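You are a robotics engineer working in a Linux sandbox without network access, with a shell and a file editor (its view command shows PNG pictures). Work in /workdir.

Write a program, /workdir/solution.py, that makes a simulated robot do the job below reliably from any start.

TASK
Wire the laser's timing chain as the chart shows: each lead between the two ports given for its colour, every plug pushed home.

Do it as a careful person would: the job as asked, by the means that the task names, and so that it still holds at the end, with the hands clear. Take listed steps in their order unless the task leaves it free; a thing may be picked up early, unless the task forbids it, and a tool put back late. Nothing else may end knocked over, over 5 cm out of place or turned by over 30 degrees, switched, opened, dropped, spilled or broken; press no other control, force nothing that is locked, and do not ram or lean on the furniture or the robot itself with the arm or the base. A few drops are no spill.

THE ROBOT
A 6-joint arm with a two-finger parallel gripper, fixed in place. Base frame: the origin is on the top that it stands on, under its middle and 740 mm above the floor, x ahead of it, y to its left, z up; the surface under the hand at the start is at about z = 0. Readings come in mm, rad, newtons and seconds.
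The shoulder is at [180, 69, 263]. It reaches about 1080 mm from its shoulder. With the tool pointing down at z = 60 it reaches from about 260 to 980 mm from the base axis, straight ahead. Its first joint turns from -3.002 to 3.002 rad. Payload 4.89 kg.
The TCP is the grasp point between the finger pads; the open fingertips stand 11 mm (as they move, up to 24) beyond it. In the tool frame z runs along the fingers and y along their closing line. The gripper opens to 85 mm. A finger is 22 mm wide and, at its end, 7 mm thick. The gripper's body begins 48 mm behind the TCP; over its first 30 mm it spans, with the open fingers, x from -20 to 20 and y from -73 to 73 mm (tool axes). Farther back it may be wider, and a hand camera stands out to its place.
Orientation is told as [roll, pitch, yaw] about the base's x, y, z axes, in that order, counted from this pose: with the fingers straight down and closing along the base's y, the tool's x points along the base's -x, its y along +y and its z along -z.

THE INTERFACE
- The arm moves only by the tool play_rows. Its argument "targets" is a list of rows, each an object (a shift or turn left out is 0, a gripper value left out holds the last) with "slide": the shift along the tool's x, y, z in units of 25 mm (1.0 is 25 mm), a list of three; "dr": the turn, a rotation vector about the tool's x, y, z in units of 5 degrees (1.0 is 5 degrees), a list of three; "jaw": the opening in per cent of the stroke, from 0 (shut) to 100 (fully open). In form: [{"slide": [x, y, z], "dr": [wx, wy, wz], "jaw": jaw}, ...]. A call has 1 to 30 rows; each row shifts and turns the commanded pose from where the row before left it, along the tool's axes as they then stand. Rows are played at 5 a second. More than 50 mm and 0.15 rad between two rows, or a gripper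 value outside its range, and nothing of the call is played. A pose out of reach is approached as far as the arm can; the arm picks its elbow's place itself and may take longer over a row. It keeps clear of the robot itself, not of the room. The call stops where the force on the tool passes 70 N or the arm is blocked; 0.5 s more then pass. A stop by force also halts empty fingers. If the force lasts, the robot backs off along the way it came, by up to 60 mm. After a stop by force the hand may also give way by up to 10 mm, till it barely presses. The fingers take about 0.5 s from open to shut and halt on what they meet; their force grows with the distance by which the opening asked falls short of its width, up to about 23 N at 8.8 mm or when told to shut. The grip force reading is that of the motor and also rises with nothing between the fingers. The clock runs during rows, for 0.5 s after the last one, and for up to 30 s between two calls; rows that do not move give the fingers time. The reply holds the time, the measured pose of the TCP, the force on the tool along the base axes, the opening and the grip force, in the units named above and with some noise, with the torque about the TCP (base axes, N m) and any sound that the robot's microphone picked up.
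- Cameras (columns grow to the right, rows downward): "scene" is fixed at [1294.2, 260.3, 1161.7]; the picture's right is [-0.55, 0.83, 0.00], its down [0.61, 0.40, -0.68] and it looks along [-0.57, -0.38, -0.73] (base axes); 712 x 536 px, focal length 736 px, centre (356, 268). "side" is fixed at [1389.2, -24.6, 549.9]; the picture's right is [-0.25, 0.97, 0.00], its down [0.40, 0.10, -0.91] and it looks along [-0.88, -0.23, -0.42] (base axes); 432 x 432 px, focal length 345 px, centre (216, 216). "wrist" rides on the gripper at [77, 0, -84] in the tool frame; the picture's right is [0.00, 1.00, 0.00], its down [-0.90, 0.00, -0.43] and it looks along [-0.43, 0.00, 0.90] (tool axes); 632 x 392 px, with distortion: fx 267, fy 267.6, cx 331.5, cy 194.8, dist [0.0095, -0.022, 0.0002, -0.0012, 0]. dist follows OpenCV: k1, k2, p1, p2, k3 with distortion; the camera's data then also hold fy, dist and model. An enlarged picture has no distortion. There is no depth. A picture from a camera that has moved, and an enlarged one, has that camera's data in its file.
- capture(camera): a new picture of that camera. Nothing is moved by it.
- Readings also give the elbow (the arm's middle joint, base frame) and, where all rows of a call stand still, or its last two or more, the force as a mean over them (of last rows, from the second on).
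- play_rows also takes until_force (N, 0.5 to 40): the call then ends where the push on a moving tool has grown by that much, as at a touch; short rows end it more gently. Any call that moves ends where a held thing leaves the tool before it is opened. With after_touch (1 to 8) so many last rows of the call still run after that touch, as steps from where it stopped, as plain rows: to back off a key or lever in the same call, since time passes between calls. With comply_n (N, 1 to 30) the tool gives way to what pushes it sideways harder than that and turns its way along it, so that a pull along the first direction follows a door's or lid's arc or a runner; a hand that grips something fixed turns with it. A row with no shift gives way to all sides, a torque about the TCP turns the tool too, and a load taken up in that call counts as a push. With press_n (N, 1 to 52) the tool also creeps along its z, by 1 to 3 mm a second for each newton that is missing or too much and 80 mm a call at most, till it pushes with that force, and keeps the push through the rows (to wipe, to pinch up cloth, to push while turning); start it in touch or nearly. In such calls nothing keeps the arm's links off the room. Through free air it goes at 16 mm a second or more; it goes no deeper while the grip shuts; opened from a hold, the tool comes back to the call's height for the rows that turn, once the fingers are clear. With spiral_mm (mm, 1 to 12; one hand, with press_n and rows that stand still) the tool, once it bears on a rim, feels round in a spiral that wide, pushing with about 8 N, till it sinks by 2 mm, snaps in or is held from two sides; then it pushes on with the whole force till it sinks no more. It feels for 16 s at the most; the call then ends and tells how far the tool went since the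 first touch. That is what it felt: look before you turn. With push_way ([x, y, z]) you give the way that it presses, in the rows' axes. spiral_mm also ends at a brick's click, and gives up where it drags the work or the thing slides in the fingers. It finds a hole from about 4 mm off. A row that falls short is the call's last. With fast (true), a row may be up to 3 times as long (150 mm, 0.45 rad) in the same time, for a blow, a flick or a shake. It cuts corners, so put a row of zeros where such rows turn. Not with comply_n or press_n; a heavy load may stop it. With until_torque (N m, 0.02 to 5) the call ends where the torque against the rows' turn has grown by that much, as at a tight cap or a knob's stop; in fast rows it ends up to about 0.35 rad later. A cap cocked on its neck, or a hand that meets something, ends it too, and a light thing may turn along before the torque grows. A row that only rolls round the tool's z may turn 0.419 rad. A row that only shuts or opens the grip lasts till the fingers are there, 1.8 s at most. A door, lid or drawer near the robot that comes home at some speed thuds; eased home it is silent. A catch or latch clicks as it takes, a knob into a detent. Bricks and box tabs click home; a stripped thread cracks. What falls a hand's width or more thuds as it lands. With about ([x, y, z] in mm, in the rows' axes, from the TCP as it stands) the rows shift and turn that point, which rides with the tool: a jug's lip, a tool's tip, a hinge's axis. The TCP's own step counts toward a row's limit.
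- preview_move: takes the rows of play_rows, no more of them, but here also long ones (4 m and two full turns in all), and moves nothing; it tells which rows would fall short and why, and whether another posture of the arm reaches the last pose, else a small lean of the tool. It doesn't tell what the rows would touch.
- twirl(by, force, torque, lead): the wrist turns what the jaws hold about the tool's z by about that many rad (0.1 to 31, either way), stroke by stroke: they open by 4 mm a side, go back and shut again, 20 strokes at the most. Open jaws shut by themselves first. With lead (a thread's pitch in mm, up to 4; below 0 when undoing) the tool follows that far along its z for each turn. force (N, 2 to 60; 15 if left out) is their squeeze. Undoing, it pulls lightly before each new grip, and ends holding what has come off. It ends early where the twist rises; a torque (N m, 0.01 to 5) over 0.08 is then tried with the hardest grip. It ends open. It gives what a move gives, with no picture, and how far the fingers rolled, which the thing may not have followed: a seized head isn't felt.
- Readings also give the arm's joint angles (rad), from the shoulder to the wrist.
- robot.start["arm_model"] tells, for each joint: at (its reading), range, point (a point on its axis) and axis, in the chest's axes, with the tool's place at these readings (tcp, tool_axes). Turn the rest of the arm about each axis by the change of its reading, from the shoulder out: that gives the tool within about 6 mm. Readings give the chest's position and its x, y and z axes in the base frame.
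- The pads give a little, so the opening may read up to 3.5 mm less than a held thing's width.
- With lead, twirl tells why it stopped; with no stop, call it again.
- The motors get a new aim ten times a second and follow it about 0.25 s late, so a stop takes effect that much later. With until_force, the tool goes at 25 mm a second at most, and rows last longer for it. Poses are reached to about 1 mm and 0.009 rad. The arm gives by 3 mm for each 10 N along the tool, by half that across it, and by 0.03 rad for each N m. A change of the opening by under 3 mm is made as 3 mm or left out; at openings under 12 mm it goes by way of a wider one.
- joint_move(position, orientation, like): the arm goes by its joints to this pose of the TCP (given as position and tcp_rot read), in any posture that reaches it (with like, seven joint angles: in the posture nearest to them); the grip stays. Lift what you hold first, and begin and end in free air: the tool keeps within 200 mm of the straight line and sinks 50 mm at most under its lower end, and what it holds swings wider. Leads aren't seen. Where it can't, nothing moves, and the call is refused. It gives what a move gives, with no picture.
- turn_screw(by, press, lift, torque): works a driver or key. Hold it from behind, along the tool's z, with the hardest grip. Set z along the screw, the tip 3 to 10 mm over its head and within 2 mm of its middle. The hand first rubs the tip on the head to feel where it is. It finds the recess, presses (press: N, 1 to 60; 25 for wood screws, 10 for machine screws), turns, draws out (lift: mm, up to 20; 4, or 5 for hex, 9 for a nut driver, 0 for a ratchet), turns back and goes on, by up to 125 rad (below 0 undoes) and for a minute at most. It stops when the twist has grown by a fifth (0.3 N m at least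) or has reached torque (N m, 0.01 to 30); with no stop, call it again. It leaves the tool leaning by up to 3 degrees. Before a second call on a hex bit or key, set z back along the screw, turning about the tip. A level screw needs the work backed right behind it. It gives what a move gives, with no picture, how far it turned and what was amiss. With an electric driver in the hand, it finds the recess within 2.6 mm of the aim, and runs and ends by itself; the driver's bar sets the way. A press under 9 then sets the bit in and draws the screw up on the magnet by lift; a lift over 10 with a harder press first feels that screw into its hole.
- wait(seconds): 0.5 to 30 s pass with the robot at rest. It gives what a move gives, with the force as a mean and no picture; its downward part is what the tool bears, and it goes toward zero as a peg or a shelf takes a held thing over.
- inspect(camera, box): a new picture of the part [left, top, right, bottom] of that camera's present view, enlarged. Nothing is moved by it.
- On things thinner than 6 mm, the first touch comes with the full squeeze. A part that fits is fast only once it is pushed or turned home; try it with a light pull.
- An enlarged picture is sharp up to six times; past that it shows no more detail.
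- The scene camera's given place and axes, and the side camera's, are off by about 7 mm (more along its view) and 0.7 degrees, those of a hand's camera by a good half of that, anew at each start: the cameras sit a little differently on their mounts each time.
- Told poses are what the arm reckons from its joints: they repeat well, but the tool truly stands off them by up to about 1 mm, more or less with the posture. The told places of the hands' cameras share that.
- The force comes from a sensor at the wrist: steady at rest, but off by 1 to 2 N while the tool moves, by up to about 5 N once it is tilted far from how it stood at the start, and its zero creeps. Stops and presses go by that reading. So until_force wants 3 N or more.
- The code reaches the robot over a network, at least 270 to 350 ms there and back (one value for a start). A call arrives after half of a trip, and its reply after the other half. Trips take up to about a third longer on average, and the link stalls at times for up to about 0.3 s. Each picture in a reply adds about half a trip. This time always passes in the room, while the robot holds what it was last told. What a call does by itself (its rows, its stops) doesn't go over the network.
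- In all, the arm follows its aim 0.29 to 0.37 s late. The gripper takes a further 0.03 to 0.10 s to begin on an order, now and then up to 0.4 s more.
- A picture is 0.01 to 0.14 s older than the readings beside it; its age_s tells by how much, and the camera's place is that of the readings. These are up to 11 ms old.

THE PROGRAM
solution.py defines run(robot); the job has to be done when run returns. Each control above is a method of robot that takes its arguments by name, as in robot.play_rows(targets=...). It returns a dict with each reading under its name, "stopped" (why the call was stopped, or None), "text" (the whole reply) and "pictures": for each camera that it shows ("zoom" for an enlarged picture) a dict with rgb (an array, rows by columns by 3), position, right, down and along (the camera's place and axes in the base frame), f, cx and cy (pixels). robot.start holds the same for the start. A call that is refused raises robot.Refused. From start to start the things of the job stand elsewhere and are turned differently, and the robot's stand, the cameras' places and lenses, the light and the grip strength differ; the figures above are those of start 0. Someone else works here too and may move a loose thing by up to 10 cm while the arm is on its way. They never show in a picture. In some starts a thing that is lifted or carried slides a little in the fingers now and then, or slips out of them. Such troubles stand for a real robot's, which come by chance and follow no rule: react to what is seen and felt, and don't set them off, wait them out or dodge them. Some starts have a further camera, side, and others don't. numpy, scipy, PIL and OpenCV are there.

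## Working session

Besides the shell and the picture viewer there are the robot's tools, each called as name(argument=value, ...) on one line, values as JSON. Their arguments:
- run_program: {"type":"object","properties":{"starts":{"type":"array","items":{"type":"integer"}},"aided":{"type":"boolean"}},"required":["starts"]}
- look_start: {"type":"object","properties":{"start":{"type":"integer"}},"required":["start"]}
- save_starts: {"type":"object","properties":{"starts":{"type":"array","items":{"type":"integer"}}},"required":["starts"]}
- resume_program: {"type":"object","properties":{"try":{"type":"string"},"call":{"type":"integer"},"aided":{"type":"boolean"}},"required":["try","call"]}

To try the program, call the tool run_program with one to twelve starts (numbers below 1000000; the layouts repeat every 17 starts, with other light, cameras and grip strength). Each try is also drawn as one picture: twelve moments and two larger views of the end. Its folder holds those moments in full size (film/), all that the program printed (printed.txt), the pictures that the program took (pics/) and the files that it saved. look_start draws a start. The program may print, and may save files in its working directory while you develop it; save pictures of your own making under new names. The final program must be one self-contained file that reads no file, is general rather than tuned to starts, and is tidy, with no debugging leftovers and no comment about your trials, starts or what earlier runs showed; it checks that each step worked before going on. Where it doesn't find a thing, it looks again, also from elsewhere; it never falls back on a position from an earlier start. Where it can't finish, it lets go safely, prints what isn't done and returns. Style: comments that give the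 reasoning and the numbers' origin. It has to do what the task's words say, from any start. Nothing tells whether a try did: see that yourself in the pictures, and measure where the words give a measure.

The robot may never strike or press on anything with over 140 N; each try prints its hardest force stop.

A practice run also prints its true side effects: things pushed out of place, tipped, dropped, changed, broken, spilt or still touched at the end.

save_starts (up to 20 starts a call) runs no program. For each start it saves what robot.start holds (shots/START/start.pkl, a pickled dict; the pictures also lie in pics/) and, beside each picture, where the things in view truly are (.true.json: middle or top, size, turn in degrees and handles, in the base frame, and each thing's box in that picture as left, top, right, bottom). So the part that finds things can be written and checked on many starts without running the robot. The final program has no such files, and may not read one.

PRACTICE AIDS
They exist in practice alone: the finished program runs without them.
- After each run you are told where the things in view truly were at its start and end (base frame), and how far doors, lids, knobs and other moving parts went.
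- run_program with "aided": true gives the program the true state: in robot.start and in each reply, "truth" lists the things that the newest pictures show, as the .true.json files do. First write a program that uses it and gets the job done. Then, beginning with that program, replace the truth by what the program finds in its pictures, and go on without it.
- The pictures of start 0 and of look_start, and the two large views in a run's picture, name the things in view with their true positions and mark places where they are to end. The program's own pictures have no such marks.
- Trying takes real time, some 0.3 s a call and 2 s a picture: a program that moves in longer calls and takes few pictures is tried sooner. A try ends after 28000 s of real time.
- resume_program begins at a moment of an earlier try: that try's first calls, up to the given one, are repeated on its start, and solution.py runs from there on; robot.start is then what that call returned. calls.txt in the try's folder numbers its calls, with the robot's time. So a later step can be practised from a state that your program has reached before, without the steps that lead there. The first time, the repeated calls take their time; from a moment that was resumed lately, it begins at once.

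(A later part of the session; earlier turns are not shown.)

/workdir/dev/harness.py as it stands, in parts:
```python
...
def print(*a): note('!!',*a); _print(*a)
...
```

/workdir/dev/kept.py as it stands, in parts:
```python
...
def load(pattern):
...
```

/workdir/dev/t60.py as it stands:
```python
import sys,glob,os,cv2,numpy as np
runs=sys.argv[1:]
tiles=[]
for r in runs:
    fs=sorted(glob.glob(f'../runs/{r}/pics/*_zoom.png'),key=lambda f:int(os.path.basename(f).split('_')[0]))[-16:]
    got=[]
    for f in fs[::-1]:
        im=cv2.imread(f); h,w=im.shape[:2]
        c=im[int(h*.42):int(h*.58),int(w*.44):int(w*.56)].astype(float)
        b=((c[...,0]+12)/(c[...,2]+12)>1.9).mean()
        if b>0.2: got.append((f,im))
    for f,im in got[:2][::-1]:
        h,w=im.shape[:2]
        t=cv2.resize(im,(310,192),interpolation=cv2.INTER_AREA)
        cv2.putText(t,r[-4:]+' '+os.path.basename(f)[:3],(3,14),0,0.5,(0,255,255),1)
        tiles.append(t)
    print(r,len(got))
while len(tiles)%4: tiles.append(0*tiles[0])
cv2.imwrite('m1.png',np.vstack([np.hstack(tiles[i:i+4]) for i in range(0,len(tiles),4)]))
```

run_program(starts=[6001,6002,6003,6004,6005,6006,6007,6008,6009,6010,6011,6012])

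```text
start 6001: the program ran to its end; ended at 1046 s after 534 calls; force stops 0; side effects: none; picture: runs/051_start6001/film.png
truly, at the start (base frame, mm): green lead middle [746.0, -208.0, 3.0]; green plug middle [610.0, -123.0, 6.0], turned 63.0 degrees; green plug middle [592.0, -162.0, 6.0], turned 65.0 degrees; white lead middle [364.0, -169.0, 3.0]; white plug middle [476.0, -55.0, 7.0], turned -65.0 degrees; white plug middle [502.0, -89.0, 7.0], turned -130.0 degrees; red lead middle [726.0, -263.0, 3.0]; red plug middle [571.0, -246.0, 6.0], turned -93.0 degrees; red plug middle [564.0, -275.0, 6.0], turned -90.0 degrees; orange lead middle [276.0, -120.0, 4.0]; orange plug middle [424.0, -187.0, 7.0], turned 25.0 degrees; orange plug middle [396.0, -225.0, 7.0], turned -118.0 degrees; yellow lead middle [782.0, -323.0, 3.0]; yellow plug middle [622.0, -331.0, 7.0], turned 93.0 degrees; yellow plug middle [630.0, -373.0, 7.0], turned 59.0 degrees; blue lead middle [194.0, -388.0, 3.0]
truly, at the end (base frame, mm): green lead middle [530.0, -319.0, 20.0]; green plug middle [370.0, -438.0, 40.0], turned 179.0 degrees; green plug middle [545.0, -438.0, 40.0], turned 55.0 degrees; white lead middle [296.0, -344.0, 24.0]; white plug middle [155.0, -438.0, 40.0], turned 179.0 degrees; white plug middle [455.0, -438.0, 39.0], turned 82.0 degrees; red lead middle [694.0, -306.0, 19.0]; red plug middle [820.0, -421.0, 40.0], turned 16.0 degrees; red plug middle [635.0, -438.0, 40.0], turned 172.0 degrees; orange lead middle [248.0, -290.0, 16.0]; orange plug middle [210.0, -438.0, 40.0], turned 34.0 degrees; orange plug middle [310.0, -438.0, 40.0], turned 171.0 degrees; yellow lead middle [670.0, -294.0, 16.0]; yellow plug middle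 [760.0, -423.0, 40.0], turned 21.0 degrees; yellow plug middle [590.0, -438.0, 40.0], turned 16.0 degrees; blue lead middle [281.0, -375.0, 19.0]
yellow lead to Q-SWITCH: the fingers came down on something
yellow lead to Q-SWITCH: the fingers came down on something
yellow lead to Q-SWITCH: the fingers shut to 0.0 mm
All twelve plugs are home.

start 6002: the program ran to its end; ended at 904 s after 481 calls; force stops 0; side effects: none; picture: runs/051_start6002/film.png
truly, at the start (base frame, mm): green lead middle [839.0, -145.0, 3.0]; green plug middle [678.0, -124.0, 7.0], turned 82.0 degrees; green plug middle [683.0, -163.0, 7.0], turned 92.0 degrees; white lead middle [343.0, -104.0, 3.0]; white plug middle [496.0, -59.0, 7.0], turned 107.0 degrees; white plug middle [503.0, -101.0, 7.0], turned -91.0 degrees; red lead middle [674.0, -97.0, 4.0]; red plug middle [531.0, -165.0, 7.0], turned -52.0 degrees; red plug middle [556.0, -200.0, 7.0], turned -52.0 degrees; orange lead middle [290.0, -264.0, 4.0]; orange plug middle [453.0, -244.0, 6.0], turned 95.0 degrees; orange plug middle [443.0, -293.0, 6.0], turned 87.0 degrees; yellow lead middle [735.0, -253.0, 3.0]; yellow plug middle [582.0, -308.0, 7.0], turned -62.0 degrees; yellow plug middle [605.0, -344.0, 7.0], turned 115.0 degrees; blue lead middle [221.0, -283.0, 3.0]
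truly, at the end (base frame, mm): green lead middle [460.0, -251.0, 20.0]; green plug middle [370.0, -388.0, 40.0], turned -5.0 degrees; green plug middle [545.0, -388.0, 40.0], turned 3.0 degrees; white lead middle [305.0, -278.0, 16.0]; white plug middle [155.0, -388.0, 40.0], turned -1.0 degrees; white plug middle [455.0, -388.0, 40.0], turned 161.0 degrees; red lead middle [717.0, -256.0, 19.0]; red plug middle [815.0, -388.0, 40.0], turned 179.0 degrees; red plug middle [635.0, -388.0, 39.0], turned 20.0 degrees; orange lead middle [201.0, -275.0, 14.0]; orange plug middle [210.0, -388.0, 40.0], turned 7.0 degrees; orange plug middle [310.0, -388.0, 40.0], turned 3.0 degrees; yellow lead middle [685.0, -255.0, 14.0]; yellow plug middle [755.0, -388.0, 40.0], turned 80.0 degrees; yellow plug middle [590.0, -388.0, 40.0], turned 170.0 degrees; blue lead middle [289.0, -321.0, 21.0]
All twelve plugs are home.

start 6003: the program ran to its end; ended at 901 s after 493 calls; force stops 0; side effects: none; picture: runs/051_start6003/film.png
truly, at the start (base frame, mm): green lead middle [699.0, 75.0, 3.0]; green plug middle [556.0, 2.0, 7.0], turned -45.0 degrees; green plug middle [581.0, -33.0, 7.0], turned 114.0 degrees; white lead middle [254.0, -31.0, 3.0]; white plug middle [414.0, -33.0, 7.0], turned 90.0 degrees; white plug middle [407.0, -76.0, 7.0], turned -108.0 degrees; red lead middle [648.0, -178.0, 3.0]; red plug middle [490.0, -152.0, 7.0], turned -82.0 degrees; red plug middle [489.0, -195.0, 7.0], turned 78.0 degrees; orange lead middle [167.0, -181.0, 3.0]; orange plug middle [320.0, -132.0, 7.0], turned 109.0 degrees; orange plug middle [327.0, -175.0, 7.0], turned -89.0 degrees; yellow lead middle [726.0, -287.0, 3.0]; yellow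 plug middle [576.0, -256.0, 7.0], turned -103.0 degrees; yellow plug middle [563.0, -297.0, 7.0], turned 69.0 degrees; blue lead middle [192.0, -314.0, 3.0]
truly, at the end (base frame, mm): green lead middle [411.0, -187.0, 15.0]; green plug middle [320.0, -338.0, 40.0], turned 169.0 degrees; green plug middle [495.0, -338.0, 40.0], turned 171.0 degrees; white lead middle [253.0, -238.0, 19.0]; white plug middle [105.0, -338.0, 40.0], turned 0.0 degrees; white plug middle [405.0, -338.0, 39.0], turned 139.0 degrees; red lead middle [668.0, -198.0, 15.0]; red plug middle [765.0, -338.0, 39.0], turned 105.0 degrees; red plug middle [585.0, -338.0, 40.0], turned 163.0 degrees; orange lead middle [210.0, -188.0, 14.0]; orange plug middle [160.0, -338.0, 40.0], turned 5.0 degrees; orange plug middle [260.0, -338.0, 40.0], turned 175.0 degrees; yellow lead middle [636.0, -204.0, 15.0]; yellow plug middle [705.0, -338.0, 40.0], turned 149.0 degrees; yellow plug middle [540.0, -338.0, 40.0], turned 2.0 degrees; blue lead middle [248.0, -264.0, 16.0]
All twelve plugs are home.

start 6004: the program ran to its end; ended at 951 s after 516 calls; force stops 0; side effects: none; picture: runs/051_start6004/film.png
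truly, at the start (base frame, mm): green lead middle [815.0, -238.0, 4.0]; green plug middle [672.0, -173.0, 6.0], turned 82.0 degrees; green plug middle [655.0, -211.0, 7.0], turned 115.0 degrees; white lead middle [232.0, -221.0, 3.0]; white plug middle [361.0, -119.0, 7.0], turned 98.0 degrees; white plug middle [377.0, -163.0, 7.0], turned -44.0 degrees; red lead middle [782.0, -227.0, 4.0]; red plug middle [623.0, -255.0, 6.0], turned 105.0 degrees; red plug middle [637.0, -293.0, 6.0], turned 109.0 degrees; orange lead middle [268.0, -179.0, 4.0]; orange plug middle [424.0, -218.0, 7.0], turned 70.0 degrees; orange plug middle [408.0, -258.0, 7.0], turned 75.0 degrees; yellow lead middle [697.0, -332.0, 3.0]; yellow plug middle [539.0, -303.0, 7.0], turned -56.0 degrees; yellow plug middle [558.0, -341.0, 7.0], turned 111.0 degrees; blue lead middle [270.0, -402.0, 3.0]
truly, at the end (base frame, mm): green lead middle [492.0, -363.0, 23.0]; green plug middle [370.0, -438.0, 40.0], turned -1.0 degrees; green plug middle [545.0, -438.0, 40.0], turned 26.0 degrees; white lead middle [283.0, -315.0, 29.0]; white plug middle [152.0, -411.0, 40.0], turned -5.0 degrees; white plug middle [455.0, -438.0, 40.0], turned 144.0 degrees; red lead middle [744.0, -316.0, 14.0]; red plug middle [815.0, -438.0, 40.0], turned 20.0 degrees; red plug middle [635.0, -438.0, 40.0], turned 175.0 degrees; orange lead middle [260.0, -289.0, 20.0]; orange plug middle [207.0, -414.0, 40.0], turned -3.0 degrees; orange plug middle [310.0, -438.0, 40.0], turned 11.0 degrees; yellow lead middle [753.0, -391.0, 14.0]; yellow plug middle [755.0, -438.0, 40.0], turned 148.0 degrees; yellow plug middle [590.0, -438.0, 40.0], turned 22.0 degrees; blue lead middle [300.0, -347.0, 19.0]
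white lead to E: the fingers came down on something
white lead to CH 2: the fingers came down on something
All twelve plugs are home.

start 6005: the program ran to its end; ended at 1009 s after 557 calls; force stops 0; side effects: none; picture: runs/051_start6005/film.png
truly, at the start (base frame, mm): green lead middle [505.0, -556.0, 3.0]; green plug middle [432.0, -414.0, 7.0], turned -135.0 degrees; green plug middle [397.0, -438.0, 7.0], turned 24.0 degrees; white lead middle [198.0, -111.0, 3.0]; white plug middle [288.0, -243.0, 7.0], turned 36.0 degrees; white plug middle [250.0, -262.0, 7.0], turned -162.0 degrees; red lead middle [297.0, -598.0, 3.0]; red plug middle [241.0, -444.0, 6.0], turned 26.0 degrees; red plug middle [205.0, -471.0, 6.0], turned 26.0 degrees; orange lead middle [111.0, -240.0, 3.0]; orange plug middle [232.0, -345.0, 7.0], turned 50.0 degrees; orange plug middle [199.0, -374.0, 7.0], turned -148.0 degrees; yellow lead middle [325.0, -775.0, 3.0]; yellow plug middle [309.0, -615.0, 7.0], turned 7.0 degrees; yellow plug middle [266.0, -626.0, 7.0], turned -133.0 degrees; blue lead middle [-45.0, -316.0, 3.0]
truly, at the end (base frame, mm): green lead middle [204.0, -433.0, 21.0]; green plug middle [58.0, -465.0, 40.0], turned 127.0 degrees; green plug middle [181.0, -589.0, 40.0], turned 25.0 degrees; white lead middle [51.0, -349.0, 16.0]; white plug middle [-94.0, -313.0, 39.0], turned -43.0 degrees; white plug middle [118.0, -525.0, 39.0], turned 128.0 degrees; red lead middle [409.0, -695.0, 16.0]; red plug middle [372.0, -780.0, 40.0], turned 124.0 degrees; red plug middle [245.0, -653.0, 40.0], turned 130.0 degrees; orange lead middle [61.0, -268.0, 16.0]; orange plug middle [15.0, -423.0, 40.0], turned -42.0 degrees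; orange plug middle [-55.0, -352.0, 40.0], turned -45.0 degrees; yellow lead middle [340.0, -710.0, 11.0]; yellow plug middle [330.0, -738.0, 40.0], turned 130.0 degrees; yellow plug middle [213.0, -621.0, 40.0], turned -45.0 degrees; blue lead middle [51.0, -354.0, 15.0]
All twelve plugs are home.

start 6006: the program ran to its end; ended at 1020 s after 517 calls; force stops 0; side effects: none; picture: runs/051_start6006/film.png
truly, at the start (base frame, mm): green lead middle [700.0, 5.0, 3.0]; green plug middle [553.0, -59.0, 7.0], turned -49.0 degrees; green plug middle [575.0, -96.0, 7.0], turned 111.0 degrees; white lead middle [300.0, -70.0, 3.0]; white plug middle [461.0, -39.0, 6.0], turned 93.0 degrees; white plug middle [456.0, -83.0, 6.0], turned 93.0 degrees; red lead middle [723.0, -288.0, 4.0]; red plug middle [592.0, -187.0, 7.0], turned -116.0 degrees; red plug middle [584.0, -222.0, 7.0], turned 105.0 degrees; orange lead middle [336.0, -149.0, 3.0]; orange plug middle [486.0, -205.0, 6.0], turned -114.0 degrees; orange plug middle [466.0, -242.0, 6.0], turned -118.0 degrees; yellow lead middle [656.0, -285.0, 3.0]; yellow plug middle [492.0, -301.0, 7.0], turned -72.0 degrees; yellow plug middle [511.0, -344.0, 7.0], turned 97.0 degrees; blue lead middle [248.0, -324.0, 3.0]
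truly, at the end (base frame, mm): green lead middle [461.0, -237.0, 15.0]; green plug middle [370.0, -388.0, 40.0], turned 165.0 degrees; green plug middle [545.0, -388.0, 40.0], turned 15.0 degrees; white lead middle [302.0, -274.0, 22.0]; white plug middle [155.0, -388.0, 40.0], turned 165.0 degrees; white plug middle [455.0, -388.0, 40.0], turned 12.0 degrees; red lead middle [764.0, -286.0, 18.0]; red plug middle [818.0, -345.0, 40.0], turned -179.0 degrees; red plug middle [635.0, -388.0, 40.0], turned 177.0 degrees; orange lead middle [265.0, -240.0, 15.0]; orange plug middle [210.0, -388.0, 40.0], turned 177.0 degrees; orange plug middle [310.0, -388.0, 40.0], turned 178.0 degrees; yellow lead middle [713.0, -280.0, 14.0]; yellow plug middle [758.0, -345.0, 40.0], turned 22.0 degrees; yellow plug middle [590.0, -388.0, 40.0], turned 130.0 degrees; blue lead middle [301.0, -303.0, 28.0]
blue lead to TRIG: the fingers came down on something
All twelve plugs are home.

start 6007: the program ran to its end; ended at 921 s after 481 calls; force stops 0; side effects: none; picture: runs/051_start6007/film.png
truly, at the start (base frame, mm): green lead middle [694.0, -33.0, 3.0]; green plug middle [536.0, -63.0, 7.0], turned -62.0 degrees; green plug middle [550.0, -103.0, 7.0], turned 98.0 degrees; white lead middle [318.0, -193.0, 3.0]; white plug middle [473.0, -145.0, 7.0], turned 108.0 degrees; white plug middle [476.0, -188.0, 7.0], turned -86.0 degrees; red lead middle [774.0, -193.0, 3.0]; red plug middle [616.0, -171.0, 7.0], turned -80.0 degrees; red plug middle [615.0, -214.0, 7.0], turned 79.0 degrees; orange lead middle [235.0, -254.0, 3.0]; orange plug middle [382.0, -191.0, 7.0], turned 106.0 degrees; orange plug middle [394.0, -234.0, 7.0], turned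 -88.0 degrees; yellow lead middle [699.0, -356.0, 3.0]; yellow plug middle [560.0, -276.0, 7.0], turned -102.0 degrees; yellow plug middle [544.0, -315.0, 7.0], turned 57.0 degrees; blue lead middle [185.0, -364.0, 3.0]
truly, at the end (base frame, mm): green lead middle [462.0, -237.0, 16.0]; green plug middle [370.0, -388.0, 40.0], turned -179.0 degrees; green plug middle [545.0, -388.0, 40.0], turned 165.0 degrees; white lead middle [304.0, -277.0, 20.0]; white plug middle [155.0, -388.0, 40.0], turned 1.0 degrees; white plug middle [455.0, -388.0, 40.0], turned 10.0 degrees; red lead middle [726.0, -250.0, 18.0]; red plug middle [815.0, -388.0, 40.0], turned 179.0 degrees; red plug middle [635.0, -388.0, 40.0], turned 8.0 degrees; orange lead middle [250.0, -240.0, 14.0]; orange plug middle [210.0, -388.0, 39.0], turned 56.0 degrees; orange plug middle [310.0, -388.0, 40.0], turned 12.0 degrees; yellow lead middle [686.0, -253.0, 14.0]; yellow plug middle [755.0, -388.0, 40.0], turned 5.0 degrees; yellow plug middle [590.0, -388.0, 40.0], turned 19.0 degrees; blue lead middle [299.0, -359.0, 11.0]
All twelve plugs are home.

start 6008: the program ran to its end; ended at 1120 s after 560 calls; force stops 0; side effects: none; picture: runs/051_start6008/film.png
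truly, at the start (base frame, mm): green lead middle [838.0, -11.0, 3.0]; green plug middle [681.0, 18.0, 7.0], turned -82.0 degrees; green plug middle [679.0, -25.0, 7.0], turned 77.0 degrees; white lead middle [245.0, -24.0, 3.0]; white plug middle [386.0, 59.0, 7.0], turned -79.0 degrees; white plug middle [396.0, 17.0, 7.0], turned 107.0 degrees; red lead middle [622.0, -248.0, 3.0]; red plug middle [468.0, -211.0, 7.0], turned 78.0 degrees; red plug middle [459.0, -253.0, 7.0], turned 34.0 degrees; orange lead middle [317.0, -2.0, 4.0]; orange plug middle [471.0, -51.0, 6.0], turned -113.0 degrees; orange plug middle [449.0, -89.0, 7.0], turned -112.0 degrees; yellow lead middle [815.0, -228.0, 3.0]; yellow plug middle [658.0, -193.0, 7.0], turned -53.0 degrees; yellow plug middle [656.0, -246.0, 7.0], turned 114.0 degrees; blue lead middle [236.0, -205.0, 3.0]
truly, at the end (base frame, mm): green lead middle [411.0, -211.0, 30.0]; green plug middle [370.0, -288.0, 40.0], turned -180.0 degrees; green plug middle [545.0, -288.0, 40.0], turned 50.0 degrees; white lead middle [309.0, -169.0, 18.0]; white plug middle [155.0, -257.0, 40.0], turned -12.0 degrees; white plug middle [455.0, -288.0, 40.0], turned 7.0 degrees; red lead middle [778.0, -238.0, 12.0]; red plug middle [815.0, -288.0, 40.0], turned -3.0 degrees; red plug middle [635.0, -288.0, 40.0], turned 1.0 degrees; orange lead middle [283.0, -151.0, 15.0]; orange plug middle [209.0, -268.0, 40.0], turned -10.0 degrees; orange plug middle [310.0, -288.0, 40.0], turned 177.0 degrees; yellow lead middle [750.0, -219.0, 14.0]; yellow plug middle [755.0, -288.0, 40.0], turned 5.0 degrees; yellow plug middle [591.0, -288.0, 40.0], turned 8.0 degrees; blue lead middle [275.0, -203.0, 17.0]
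white lead to CH 2: the plug slipped out of the fingers
white lead to CH 2: the fingers came down on something
All twelve plugs are home.

start 6009: the program ran to its end; ended at 1421 s after 712 calls; force stops 0; side effects: none; picture: runs/051_start6009/film.png
truly, at the start (base frame, mm): green lead middle [591.0, -154.0, 3.0]; green plug middle [451.0, -231.0, 7.0], turned -43.0 degrees; green plug middle [477.0, -266.0, 7.0], turned 116.0 degrees; white lead middle [243.0, -65.0, 3.0]; white plug middle [395.0, -115.0, 7.0], turned 67.0 degrees; white plug middle [380.0, -149.0, 7.0], turned -152.0 degrees; red lead middle [810.0, -188.0, 3.0]; red plug middle [652.0, -213.0, 7.0], turned 140.0 degrees; red plug middle [664.0, -254.0, 7.0], turned 114.0 degrees; orange lead middle [355.0, -51.0, 3.0]; orange plug middle [503.0, -114.0, 7.0], turned 108.0 degrees; orange plug middle [481.0, -151.0, 7.0], turned 71.0 degrees; yellow lead middle [730.0, -201.0, 3.0]; yellow plug middle [590.0, -277.0, 6.0], turned 127.0 degrees; yellow plug middle [614.0, -312.0, 6.0], turned 129.0 degrees; blue lead middle [220.0, -288.0, 3.0]
truly, at the end (base frame, mm): green lead middle [509.0, -258.0, 13.0]; green plug middle [370.0, -388.0, 40.0], turned 88.0 degrees; green plug middle [545.0, -388.0, 40.0], turned 15.0 degrees; white lead middle [310.0, -243.0, 17.0]; white plug middle [455.0, -388.0, 40.0], turned 55.0 degrees; white plug middle [156.0, -372.0, 40.0], turned -3.0 degrees; red lead middle [591.0, -216.0, 17.0]; red plug middle [635.0, -388.0, 39.0], turned 159.0 degrees; red plug middle [420.0, -216.0, 7.0], turned 113.0 degrees; orange lead middle [253.0, -234.0, 15.0]; orange plug middle [210.0, -375.0, 40.0], turned 2.0 degrees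; orange plug middle [310.0, -388.0, 40.0], turned 155.0 degrees; yellow lead middle [659.0, -247.0, 16.0]; yellow plug middle [757.0, -373.0, 40.0], turned 175.0 degrees; yellow plug middle [590.0, -388.0, 39.0], turned 171.0 degrees; blue lead middle [303.0, -293.0, 17.0]
blue lead to TRIG: the fingers came down on something
white lead to E: the fingers came down on something
red lead to LAMP: the plug is not where it was seen
red lead to LAMP: the lead is caught
red lead to LAMP: the lead is caught
red lead to LAMP: the fingers shut to 3.1 mm
red lead to LAMP: the fingers came down on something
red lead to LAMP: the fingers shut to 3.1 mm
red lead to LAMP: the fingers came down on something
Not done: no plug is home in LAMP.

start 6010: the program ran to its end; ended at 889 s after 471 calls; force stops 0; side effects: none; picture: runs/051_start6010/film.png
truly, at the start (base frame, mm): green lead middle [756.0, -111.0, 3.0]; green plug middle [596.0, -131.0, 7.0], turned -65.0 degrees; green plug middle [607.0, -172.0, 7.0], turned 94.0 degrees; white lead middle [353.0, -174.0, 6.0]; white plug middle [492.0, -167.0, 7.0], turned 123.0 degrees; white plug middle [511.0, -206.0, 7.0], turned 120.0 degrees; red lead middle [727.0, -302.0, 3.0]; red plug middle [594.0, -241.0, 7.0], turned -124.0 degrees; red plug middle [567.0, -275.0, 7.0], turned 47.0 degrees; orange lead middle [263.0, -116.0, 3.0]; orange plug middle [414.0, -170.0, 7.0], turned -137.0 degrees; orange plug middle [394.0, -208.0, 7.0], turned -131.0 degrees; yellow lead middle [780.0, -366.0, 3.0]; yellow plug middle [628.0, -331.0, 7.0], turned -100.0 degrees; yellow plug middle [618.0, -373.0, 7.0], turned 74.0 degrees; blue lead middle [324.0, -413.0, 3.0]
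truly, at the end (base frame, mm): green lead middle [462.0, -286.0, 16.0]; green plug middle [370.0, -438.0, 40.0], turned 176.0 degrees; green plug middle [545.0, -438.0, 40.0], turned 25.0 degrees; white lead middle [308.0, -330.0, 21.0]; white plug middle [155.0, -438.0, 40.0], turned 164.0 degrees; white plug middle [455.0, -438.0, 40.0], turned 8.0 degrees; red lead middle [694.0, -283.0, 16.0]; red plug middle [816.0, -401.0, 40.0], turned -175.0 degrees; red plug middle [635.0, -438.0, 40.0], turned 145.0 degrees; orange lead middle [236.0, -293.0, 20.0]; orange plug middle [210.0, -438.0, 40.0], turned 3.0 degrees; orange plug middle [310.0, -438.0, 40.0], turned 4.0 degrees; yellow lead middle [667.0, -291.0, 15.0]; yellow plug middle [757.0, -413.0, 39.0], turned 48.0 degrees; yellow plug middle [590.0, -438.0, 39.0], turned 163.0 degrees; blue lead middle [302.0, -351.0, 22.0]
All twelve plugs are home.

start 6011: the program ran to its end; ended at 1026 s after 543 calls; force stops 0; side effects: none; picture: runs/051_start6011/film.png
truly, at the start (base frame, mm): green lead middle [822.0, -247.0, 3.0]; green plug middle [691.0, -154.0, 7.0], turned -71.0 degrees; green plug middle [671.0, -192.0, 7.0], turned 16.0 degrees; white lead middle [221.0, -223.0, 3.0]; white plug middle [359.0, -143.0, 7.0], turned 121.0 degrees; white plug middle [376.0, -183.0, 7.0], turned -77.0 degrees; red lead middle [806.0, -351.0, 3.0]; red plug middle [651.0, -313.0, 7.0], turned 63.0 degrees; red plug middle [646.0, -357.0, 6.0], turned -95.0 degrees; orange lead middle [306.0, -329.0, 3.0]; orange plug middle [450.0, -259.0, 7.0], turned -172.0 degrees; orange plug middle [463.0, -300.0, 7.0], turned 109.0 degrees; yellow lead middle [730.0, -342.0,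 5.0]; yellow plug middle [576.0, -373.0, 7.0], turned 98.0 degrees; yellow plug middle [590.0, -413.0, 7.0], turned 106.0 degrees; blue lead middle [208.0, -456.0, 3.0]
truly, at the end (base frame, mm): green lead middle [512.0, -318.0, 17.0]; green plug middle [370.0, -438.0, 40.0], turned 177.0 degrees; green plug middle [545.0, -438.0, 39.0], turned 110.0 degrees; white lead middle [297.0, -346.0, 18.0]; white plug middle [155.0, -438.0, 40.0], turned 22.0 degrees; white plug middle [455.0, -438.0, 40.0], turned 7.0 degrees; red lead middle [726.0, -364.0, 20.0]; red plug middle [635.0, -438.0, 40.0], turned 177.0 degrees; red plug middle [822.0, -423.0, 40.0], turned 178.0 degrees; orange lead middle [239.0, -293.0, 15.0]; orange plug middle [210.0, -438.0, 40.0], turned 21.0 degrees; orange plug middle [310.0, -438.0, 40.0], turned 146.0 degrees; yellow lead middle [637.0, -330.0, 19.0]; yellow plug middle [762.0, -421.0, 39.0], turned 19.0 degrees; yellow plug middle [590.0, -438.0, 40.0], turned 2.0 degrees; blue lead middle [278.0, -415.0, 11.0]
All twelve plugs are home.

start 6012: the program ran to its end; ended at 888 s after 482 calls; force stops 0; side effects: none; picture: runs/051_start6012/film.png
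truly, at the start (base frame, mm): green lead middle [738.0, -145.0, 3.0]; green plug middle [583.0, -186.0, 7.0], turned -57.0 degrees; green plug middle [600.0, -225.0, 7.0], turned 102.0 degrees; white lead middle [272.0, -164.0, 3.0]; white plug middle [430.0, -191.0, 7.0], turned 81.0 degrees; white plug middle [417.0, -232.0, 7.0], turned -117.0 degrees; red lead middle [583.0, -402.0, 3.0]; red plug middle [434.0, -343.0, 7.0], turned -94.0 degrees; red plug middle [424.0, -384.0, 7.0], turned 66.0 degrees; orange lead middle [171.0, -200.0, 3.0]; orange plug middle [326.0, -241.0, 7.0], turned 76.0 degrees; orange plug middle [309.0, -281.0, 7.0], turned -122.0 degrees; yellow lead middle [798.0, -366.0, 3.0]; yellow plug middle [638.0, -363.0, 7.0], turned -73.0 degrees; yellow plug middle [642.0, -405.0, 7.0], turned 86.0 degrees; blue lead middle [171.0, -328.0, 3.0]
truly, at the end (base frame, mm): green lead middle [412.0, -287.0, 15.0]; green plug middle [320.0, -438.0, 40.0], turned 176.0 degrees; green plug middle [495.0, -438.0, 40.0], turned 122.0 degrees; white lead middle [257.0, -319.0, 21.0]; white plug middle [104.0, -415.0, 40.0], turned 1.0 degrees; white plug middle [405.0, -438.0, 39.0], turned 90.0 degrees; red lead middle [701.0, -404.0, 12.0]; red plug middle [765.0, -438.0, 40.0], turned 162.0 degrees; red plug middle [585.0, -438.0, 40.0], turned 11.0 degrees; orange lead middle [172.0, -294.0, 14.0]; orange plug middle [159.0, -416.0, 40.0], turned 3.0 degrees; orange plug middle [260.0, -438.0, 40.0], turned 178.0 degrees; yellow lead middle [674.0, -326.0, 18.0]; yellow plug middle [540.0, -438.0, 40.0], turned 170.0 degrees; yellow plug middle [705.0, -438.0, 40.0], turned 0.0 degrees; blue lead middle [253.0, -314.0, 16.0]
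All twelve plugs are home.
```

```bash
cd /workdir/dev; ls ../runs/051_start6009; ls ../runs/051_start6009/pics | grep png | tail -60 | tr '\n' ' '; tail -3 ../runs/051_start6009/calls.txt | cut -c1-200
```

```text
calls.txt
film
film.png
pics
printed.txt
solution.py
513_zoom.png 520_zoom.png 522_zoom.png 524_zoom.png 530_zoom.png 540_zoom.png 542_zoom.png 545_zoom.png 554_zoom.png 574_zoom.png 576_zoom.png 578_zoom.png 588_zoom.png 590_zoom.png 592_zoom.png 600_zoom.png 619_zoom.png 621_zoom.png 623_zoom.png 625_zoom.png 627_zoom.png 629_zoom.png 652_zoom.png 654_zoom.png 670_zoom.png 672_zoom.png 674_zoom.png 689_zoom.png 691_zoom.png 694_zoom.png 696_zoom.png 698_zoom.png 700_zoom.png 702_zoom.png 704_zoom.png 707_zoom.png 709_zoom.png 711_zoom.png 713_zoom.png 727_zoom.png 729_zoom.png 731_zoom.png 733_zoom.png 735_zoom.png 737_zoom.png 739_zoom.png 741_zoom.png 744_zoom.png 747_zoom.png 749_zoom.png 751_zoom.png 753_zoom.png 755_zoom.png 757_zoom.png 759_zoom.png 761_zoom.png 763_zoom.png 765_zoom.png 767_zoom.png 770_zoom.png 710 1416.8 s play_rows
711 1417.3 s inspect
712 1421.0 s play_rows
```

View /workdir/runs/051_start6009/film.png

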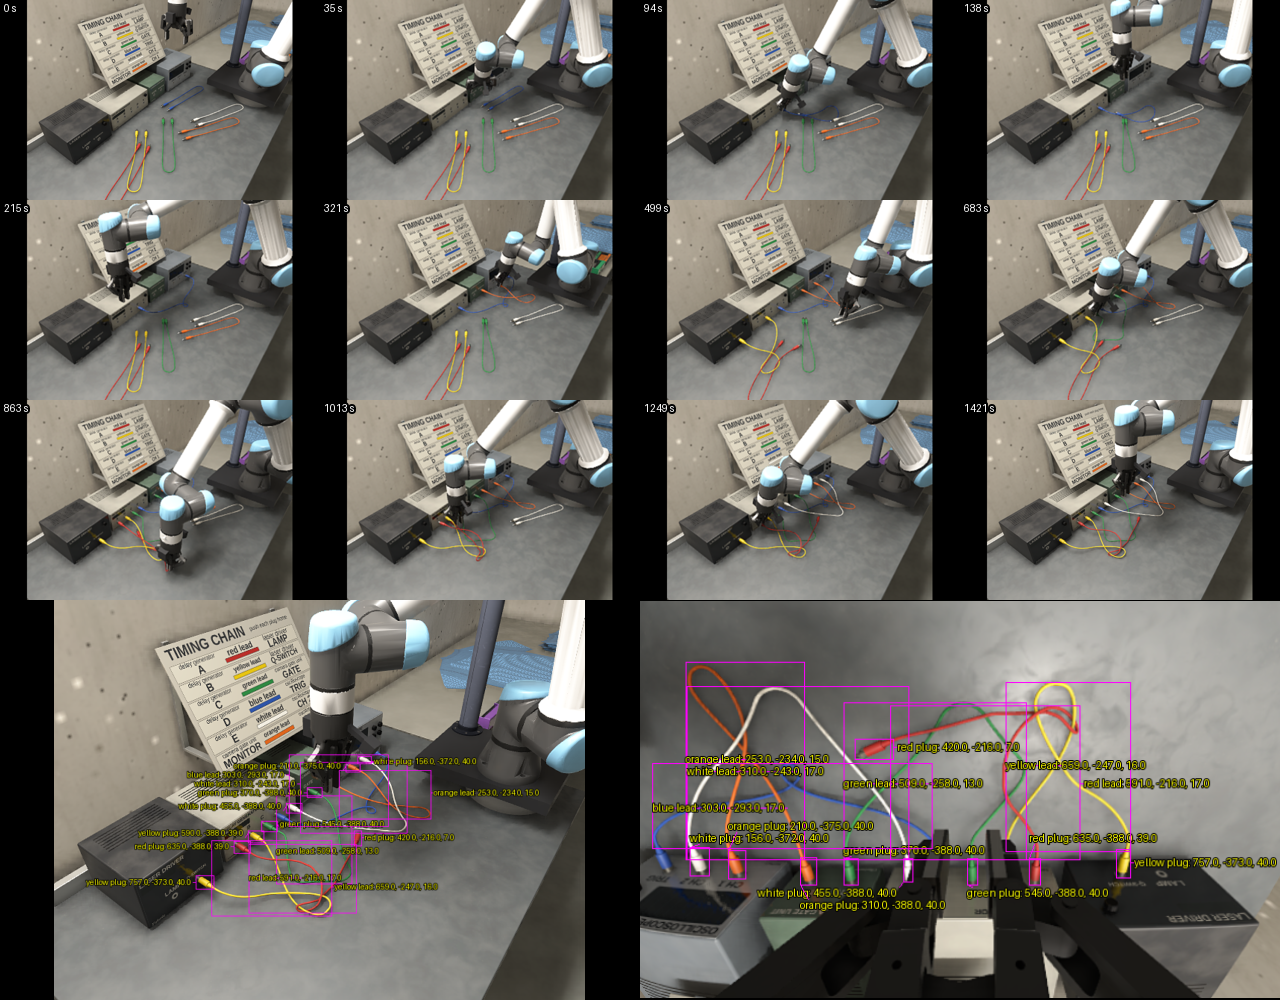

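```bash
cd /workdir/dev; cat > t77.py <<'EOF'
import sys,glob,os,cv2,json,numpy as np
r=sys.argv[1]; a,b=int(sys.argv[2]),int(sys.argv[3]); tiles=[]
for f in sorted(glob.glob(f'../runs/{r}/pics/*_zoom.png'),key=lambda f:int(os.path.basename(f).split('_')[0])):
    k=int(os.path.basename(f).split('_')[0])
    if not a<=k<=b: continue
    j=json.load(open(f[:-3]+'json'))
    if not (440<j['f']<490 and j['position'][2]>250): continue
    t=cv2.resize(cv2.imread(f),(420,260),interpolation=cv2.INTER_AREA)
    cv2.putText(t,str(k),(3,14),0,0.5,(0,255,255),1); tiles.append(t); print(k,end=' ')
tiles=tiles[:15]
while len(tiles)%3: tiles.append(0*tiles[0])
cv2.imwrite('m1.png',np.vstack([np.hstack(tiles[i:i+3]) for i in range(0,len(tiles),3)]))
EOF
python3 t77.py 051_start6009 380 700
```

```text
399 409 440 442 452 454 462 472 474 487 499 506 513 520 522 524 530 540 576 578 588 
```

View /workdir/dev/m1.png

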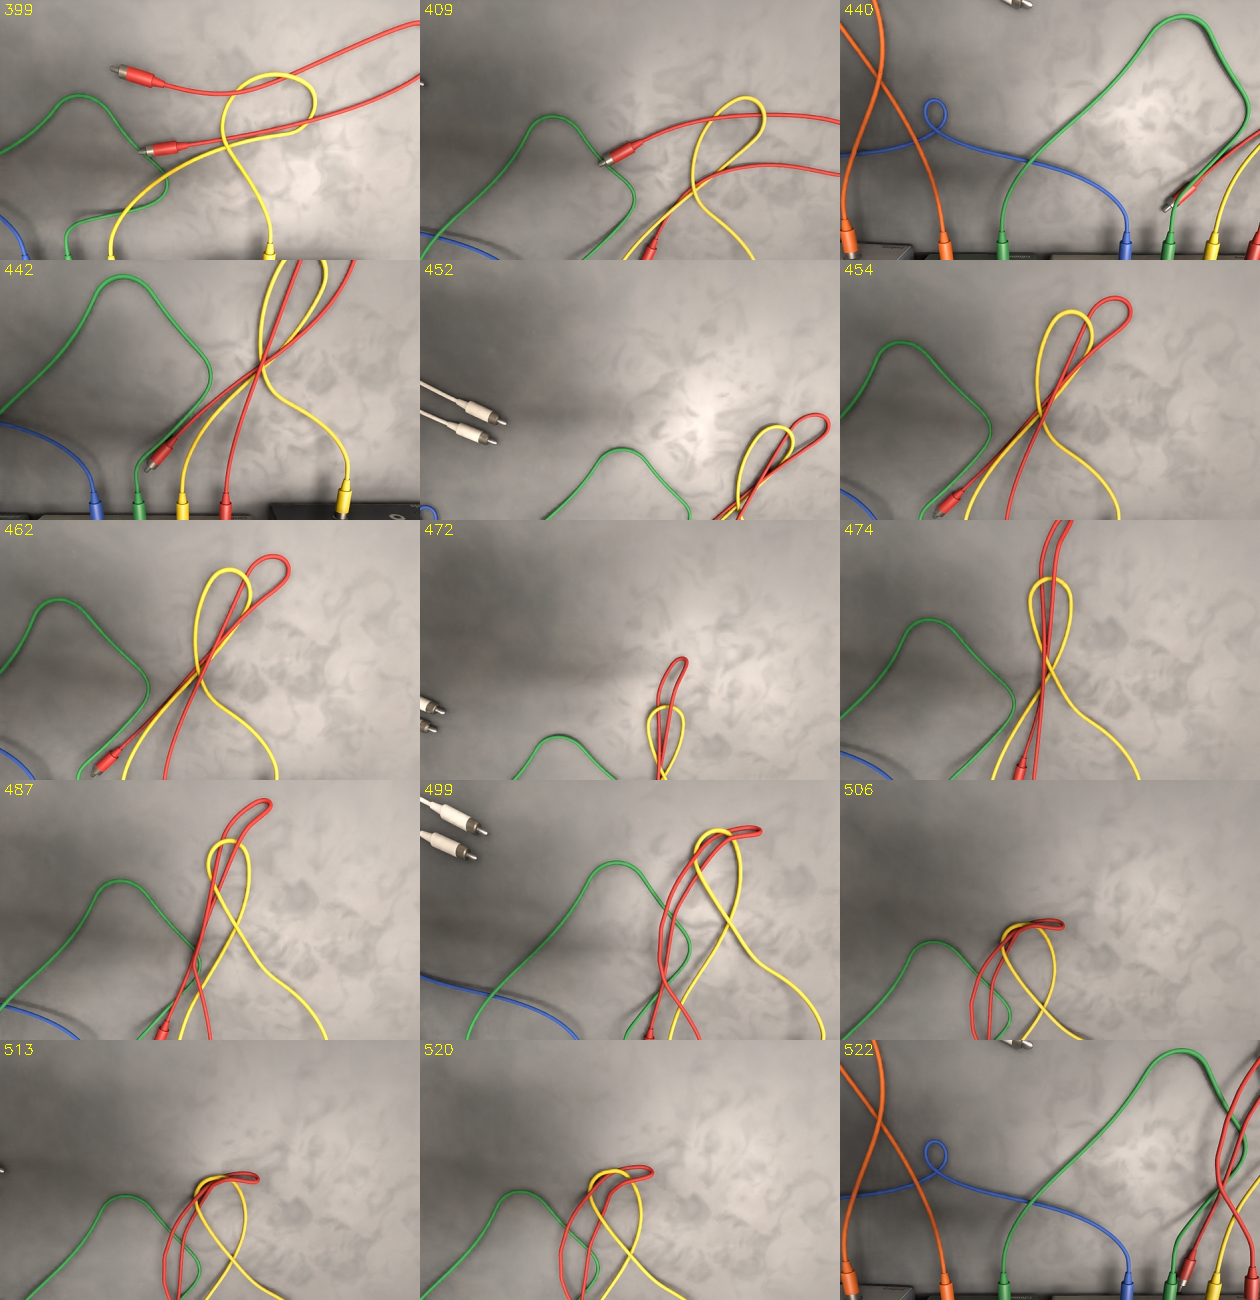

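```bash
cd /workdir/dev && python3 t60.py $(ls ../runs | grep ^051); ls parts; wc -l ../solution.py; cmp ../solution.py old/final_v37.py && echo same
```

```text
051_start6001 2
051_start6002 2
051_start6003 2
051_start6004 2
051_start6005 2
051_start6006 2
051_start6007 2
051_start6008 2
051_start6009 3
051_start6010 2
051_start6011 2
051_start6012 2
10_head.py
20_view.py
30_ports.py
40_arm.py
50_plugs.py
60_survey.py
70_job.py
1989 ../solution.py
same
```

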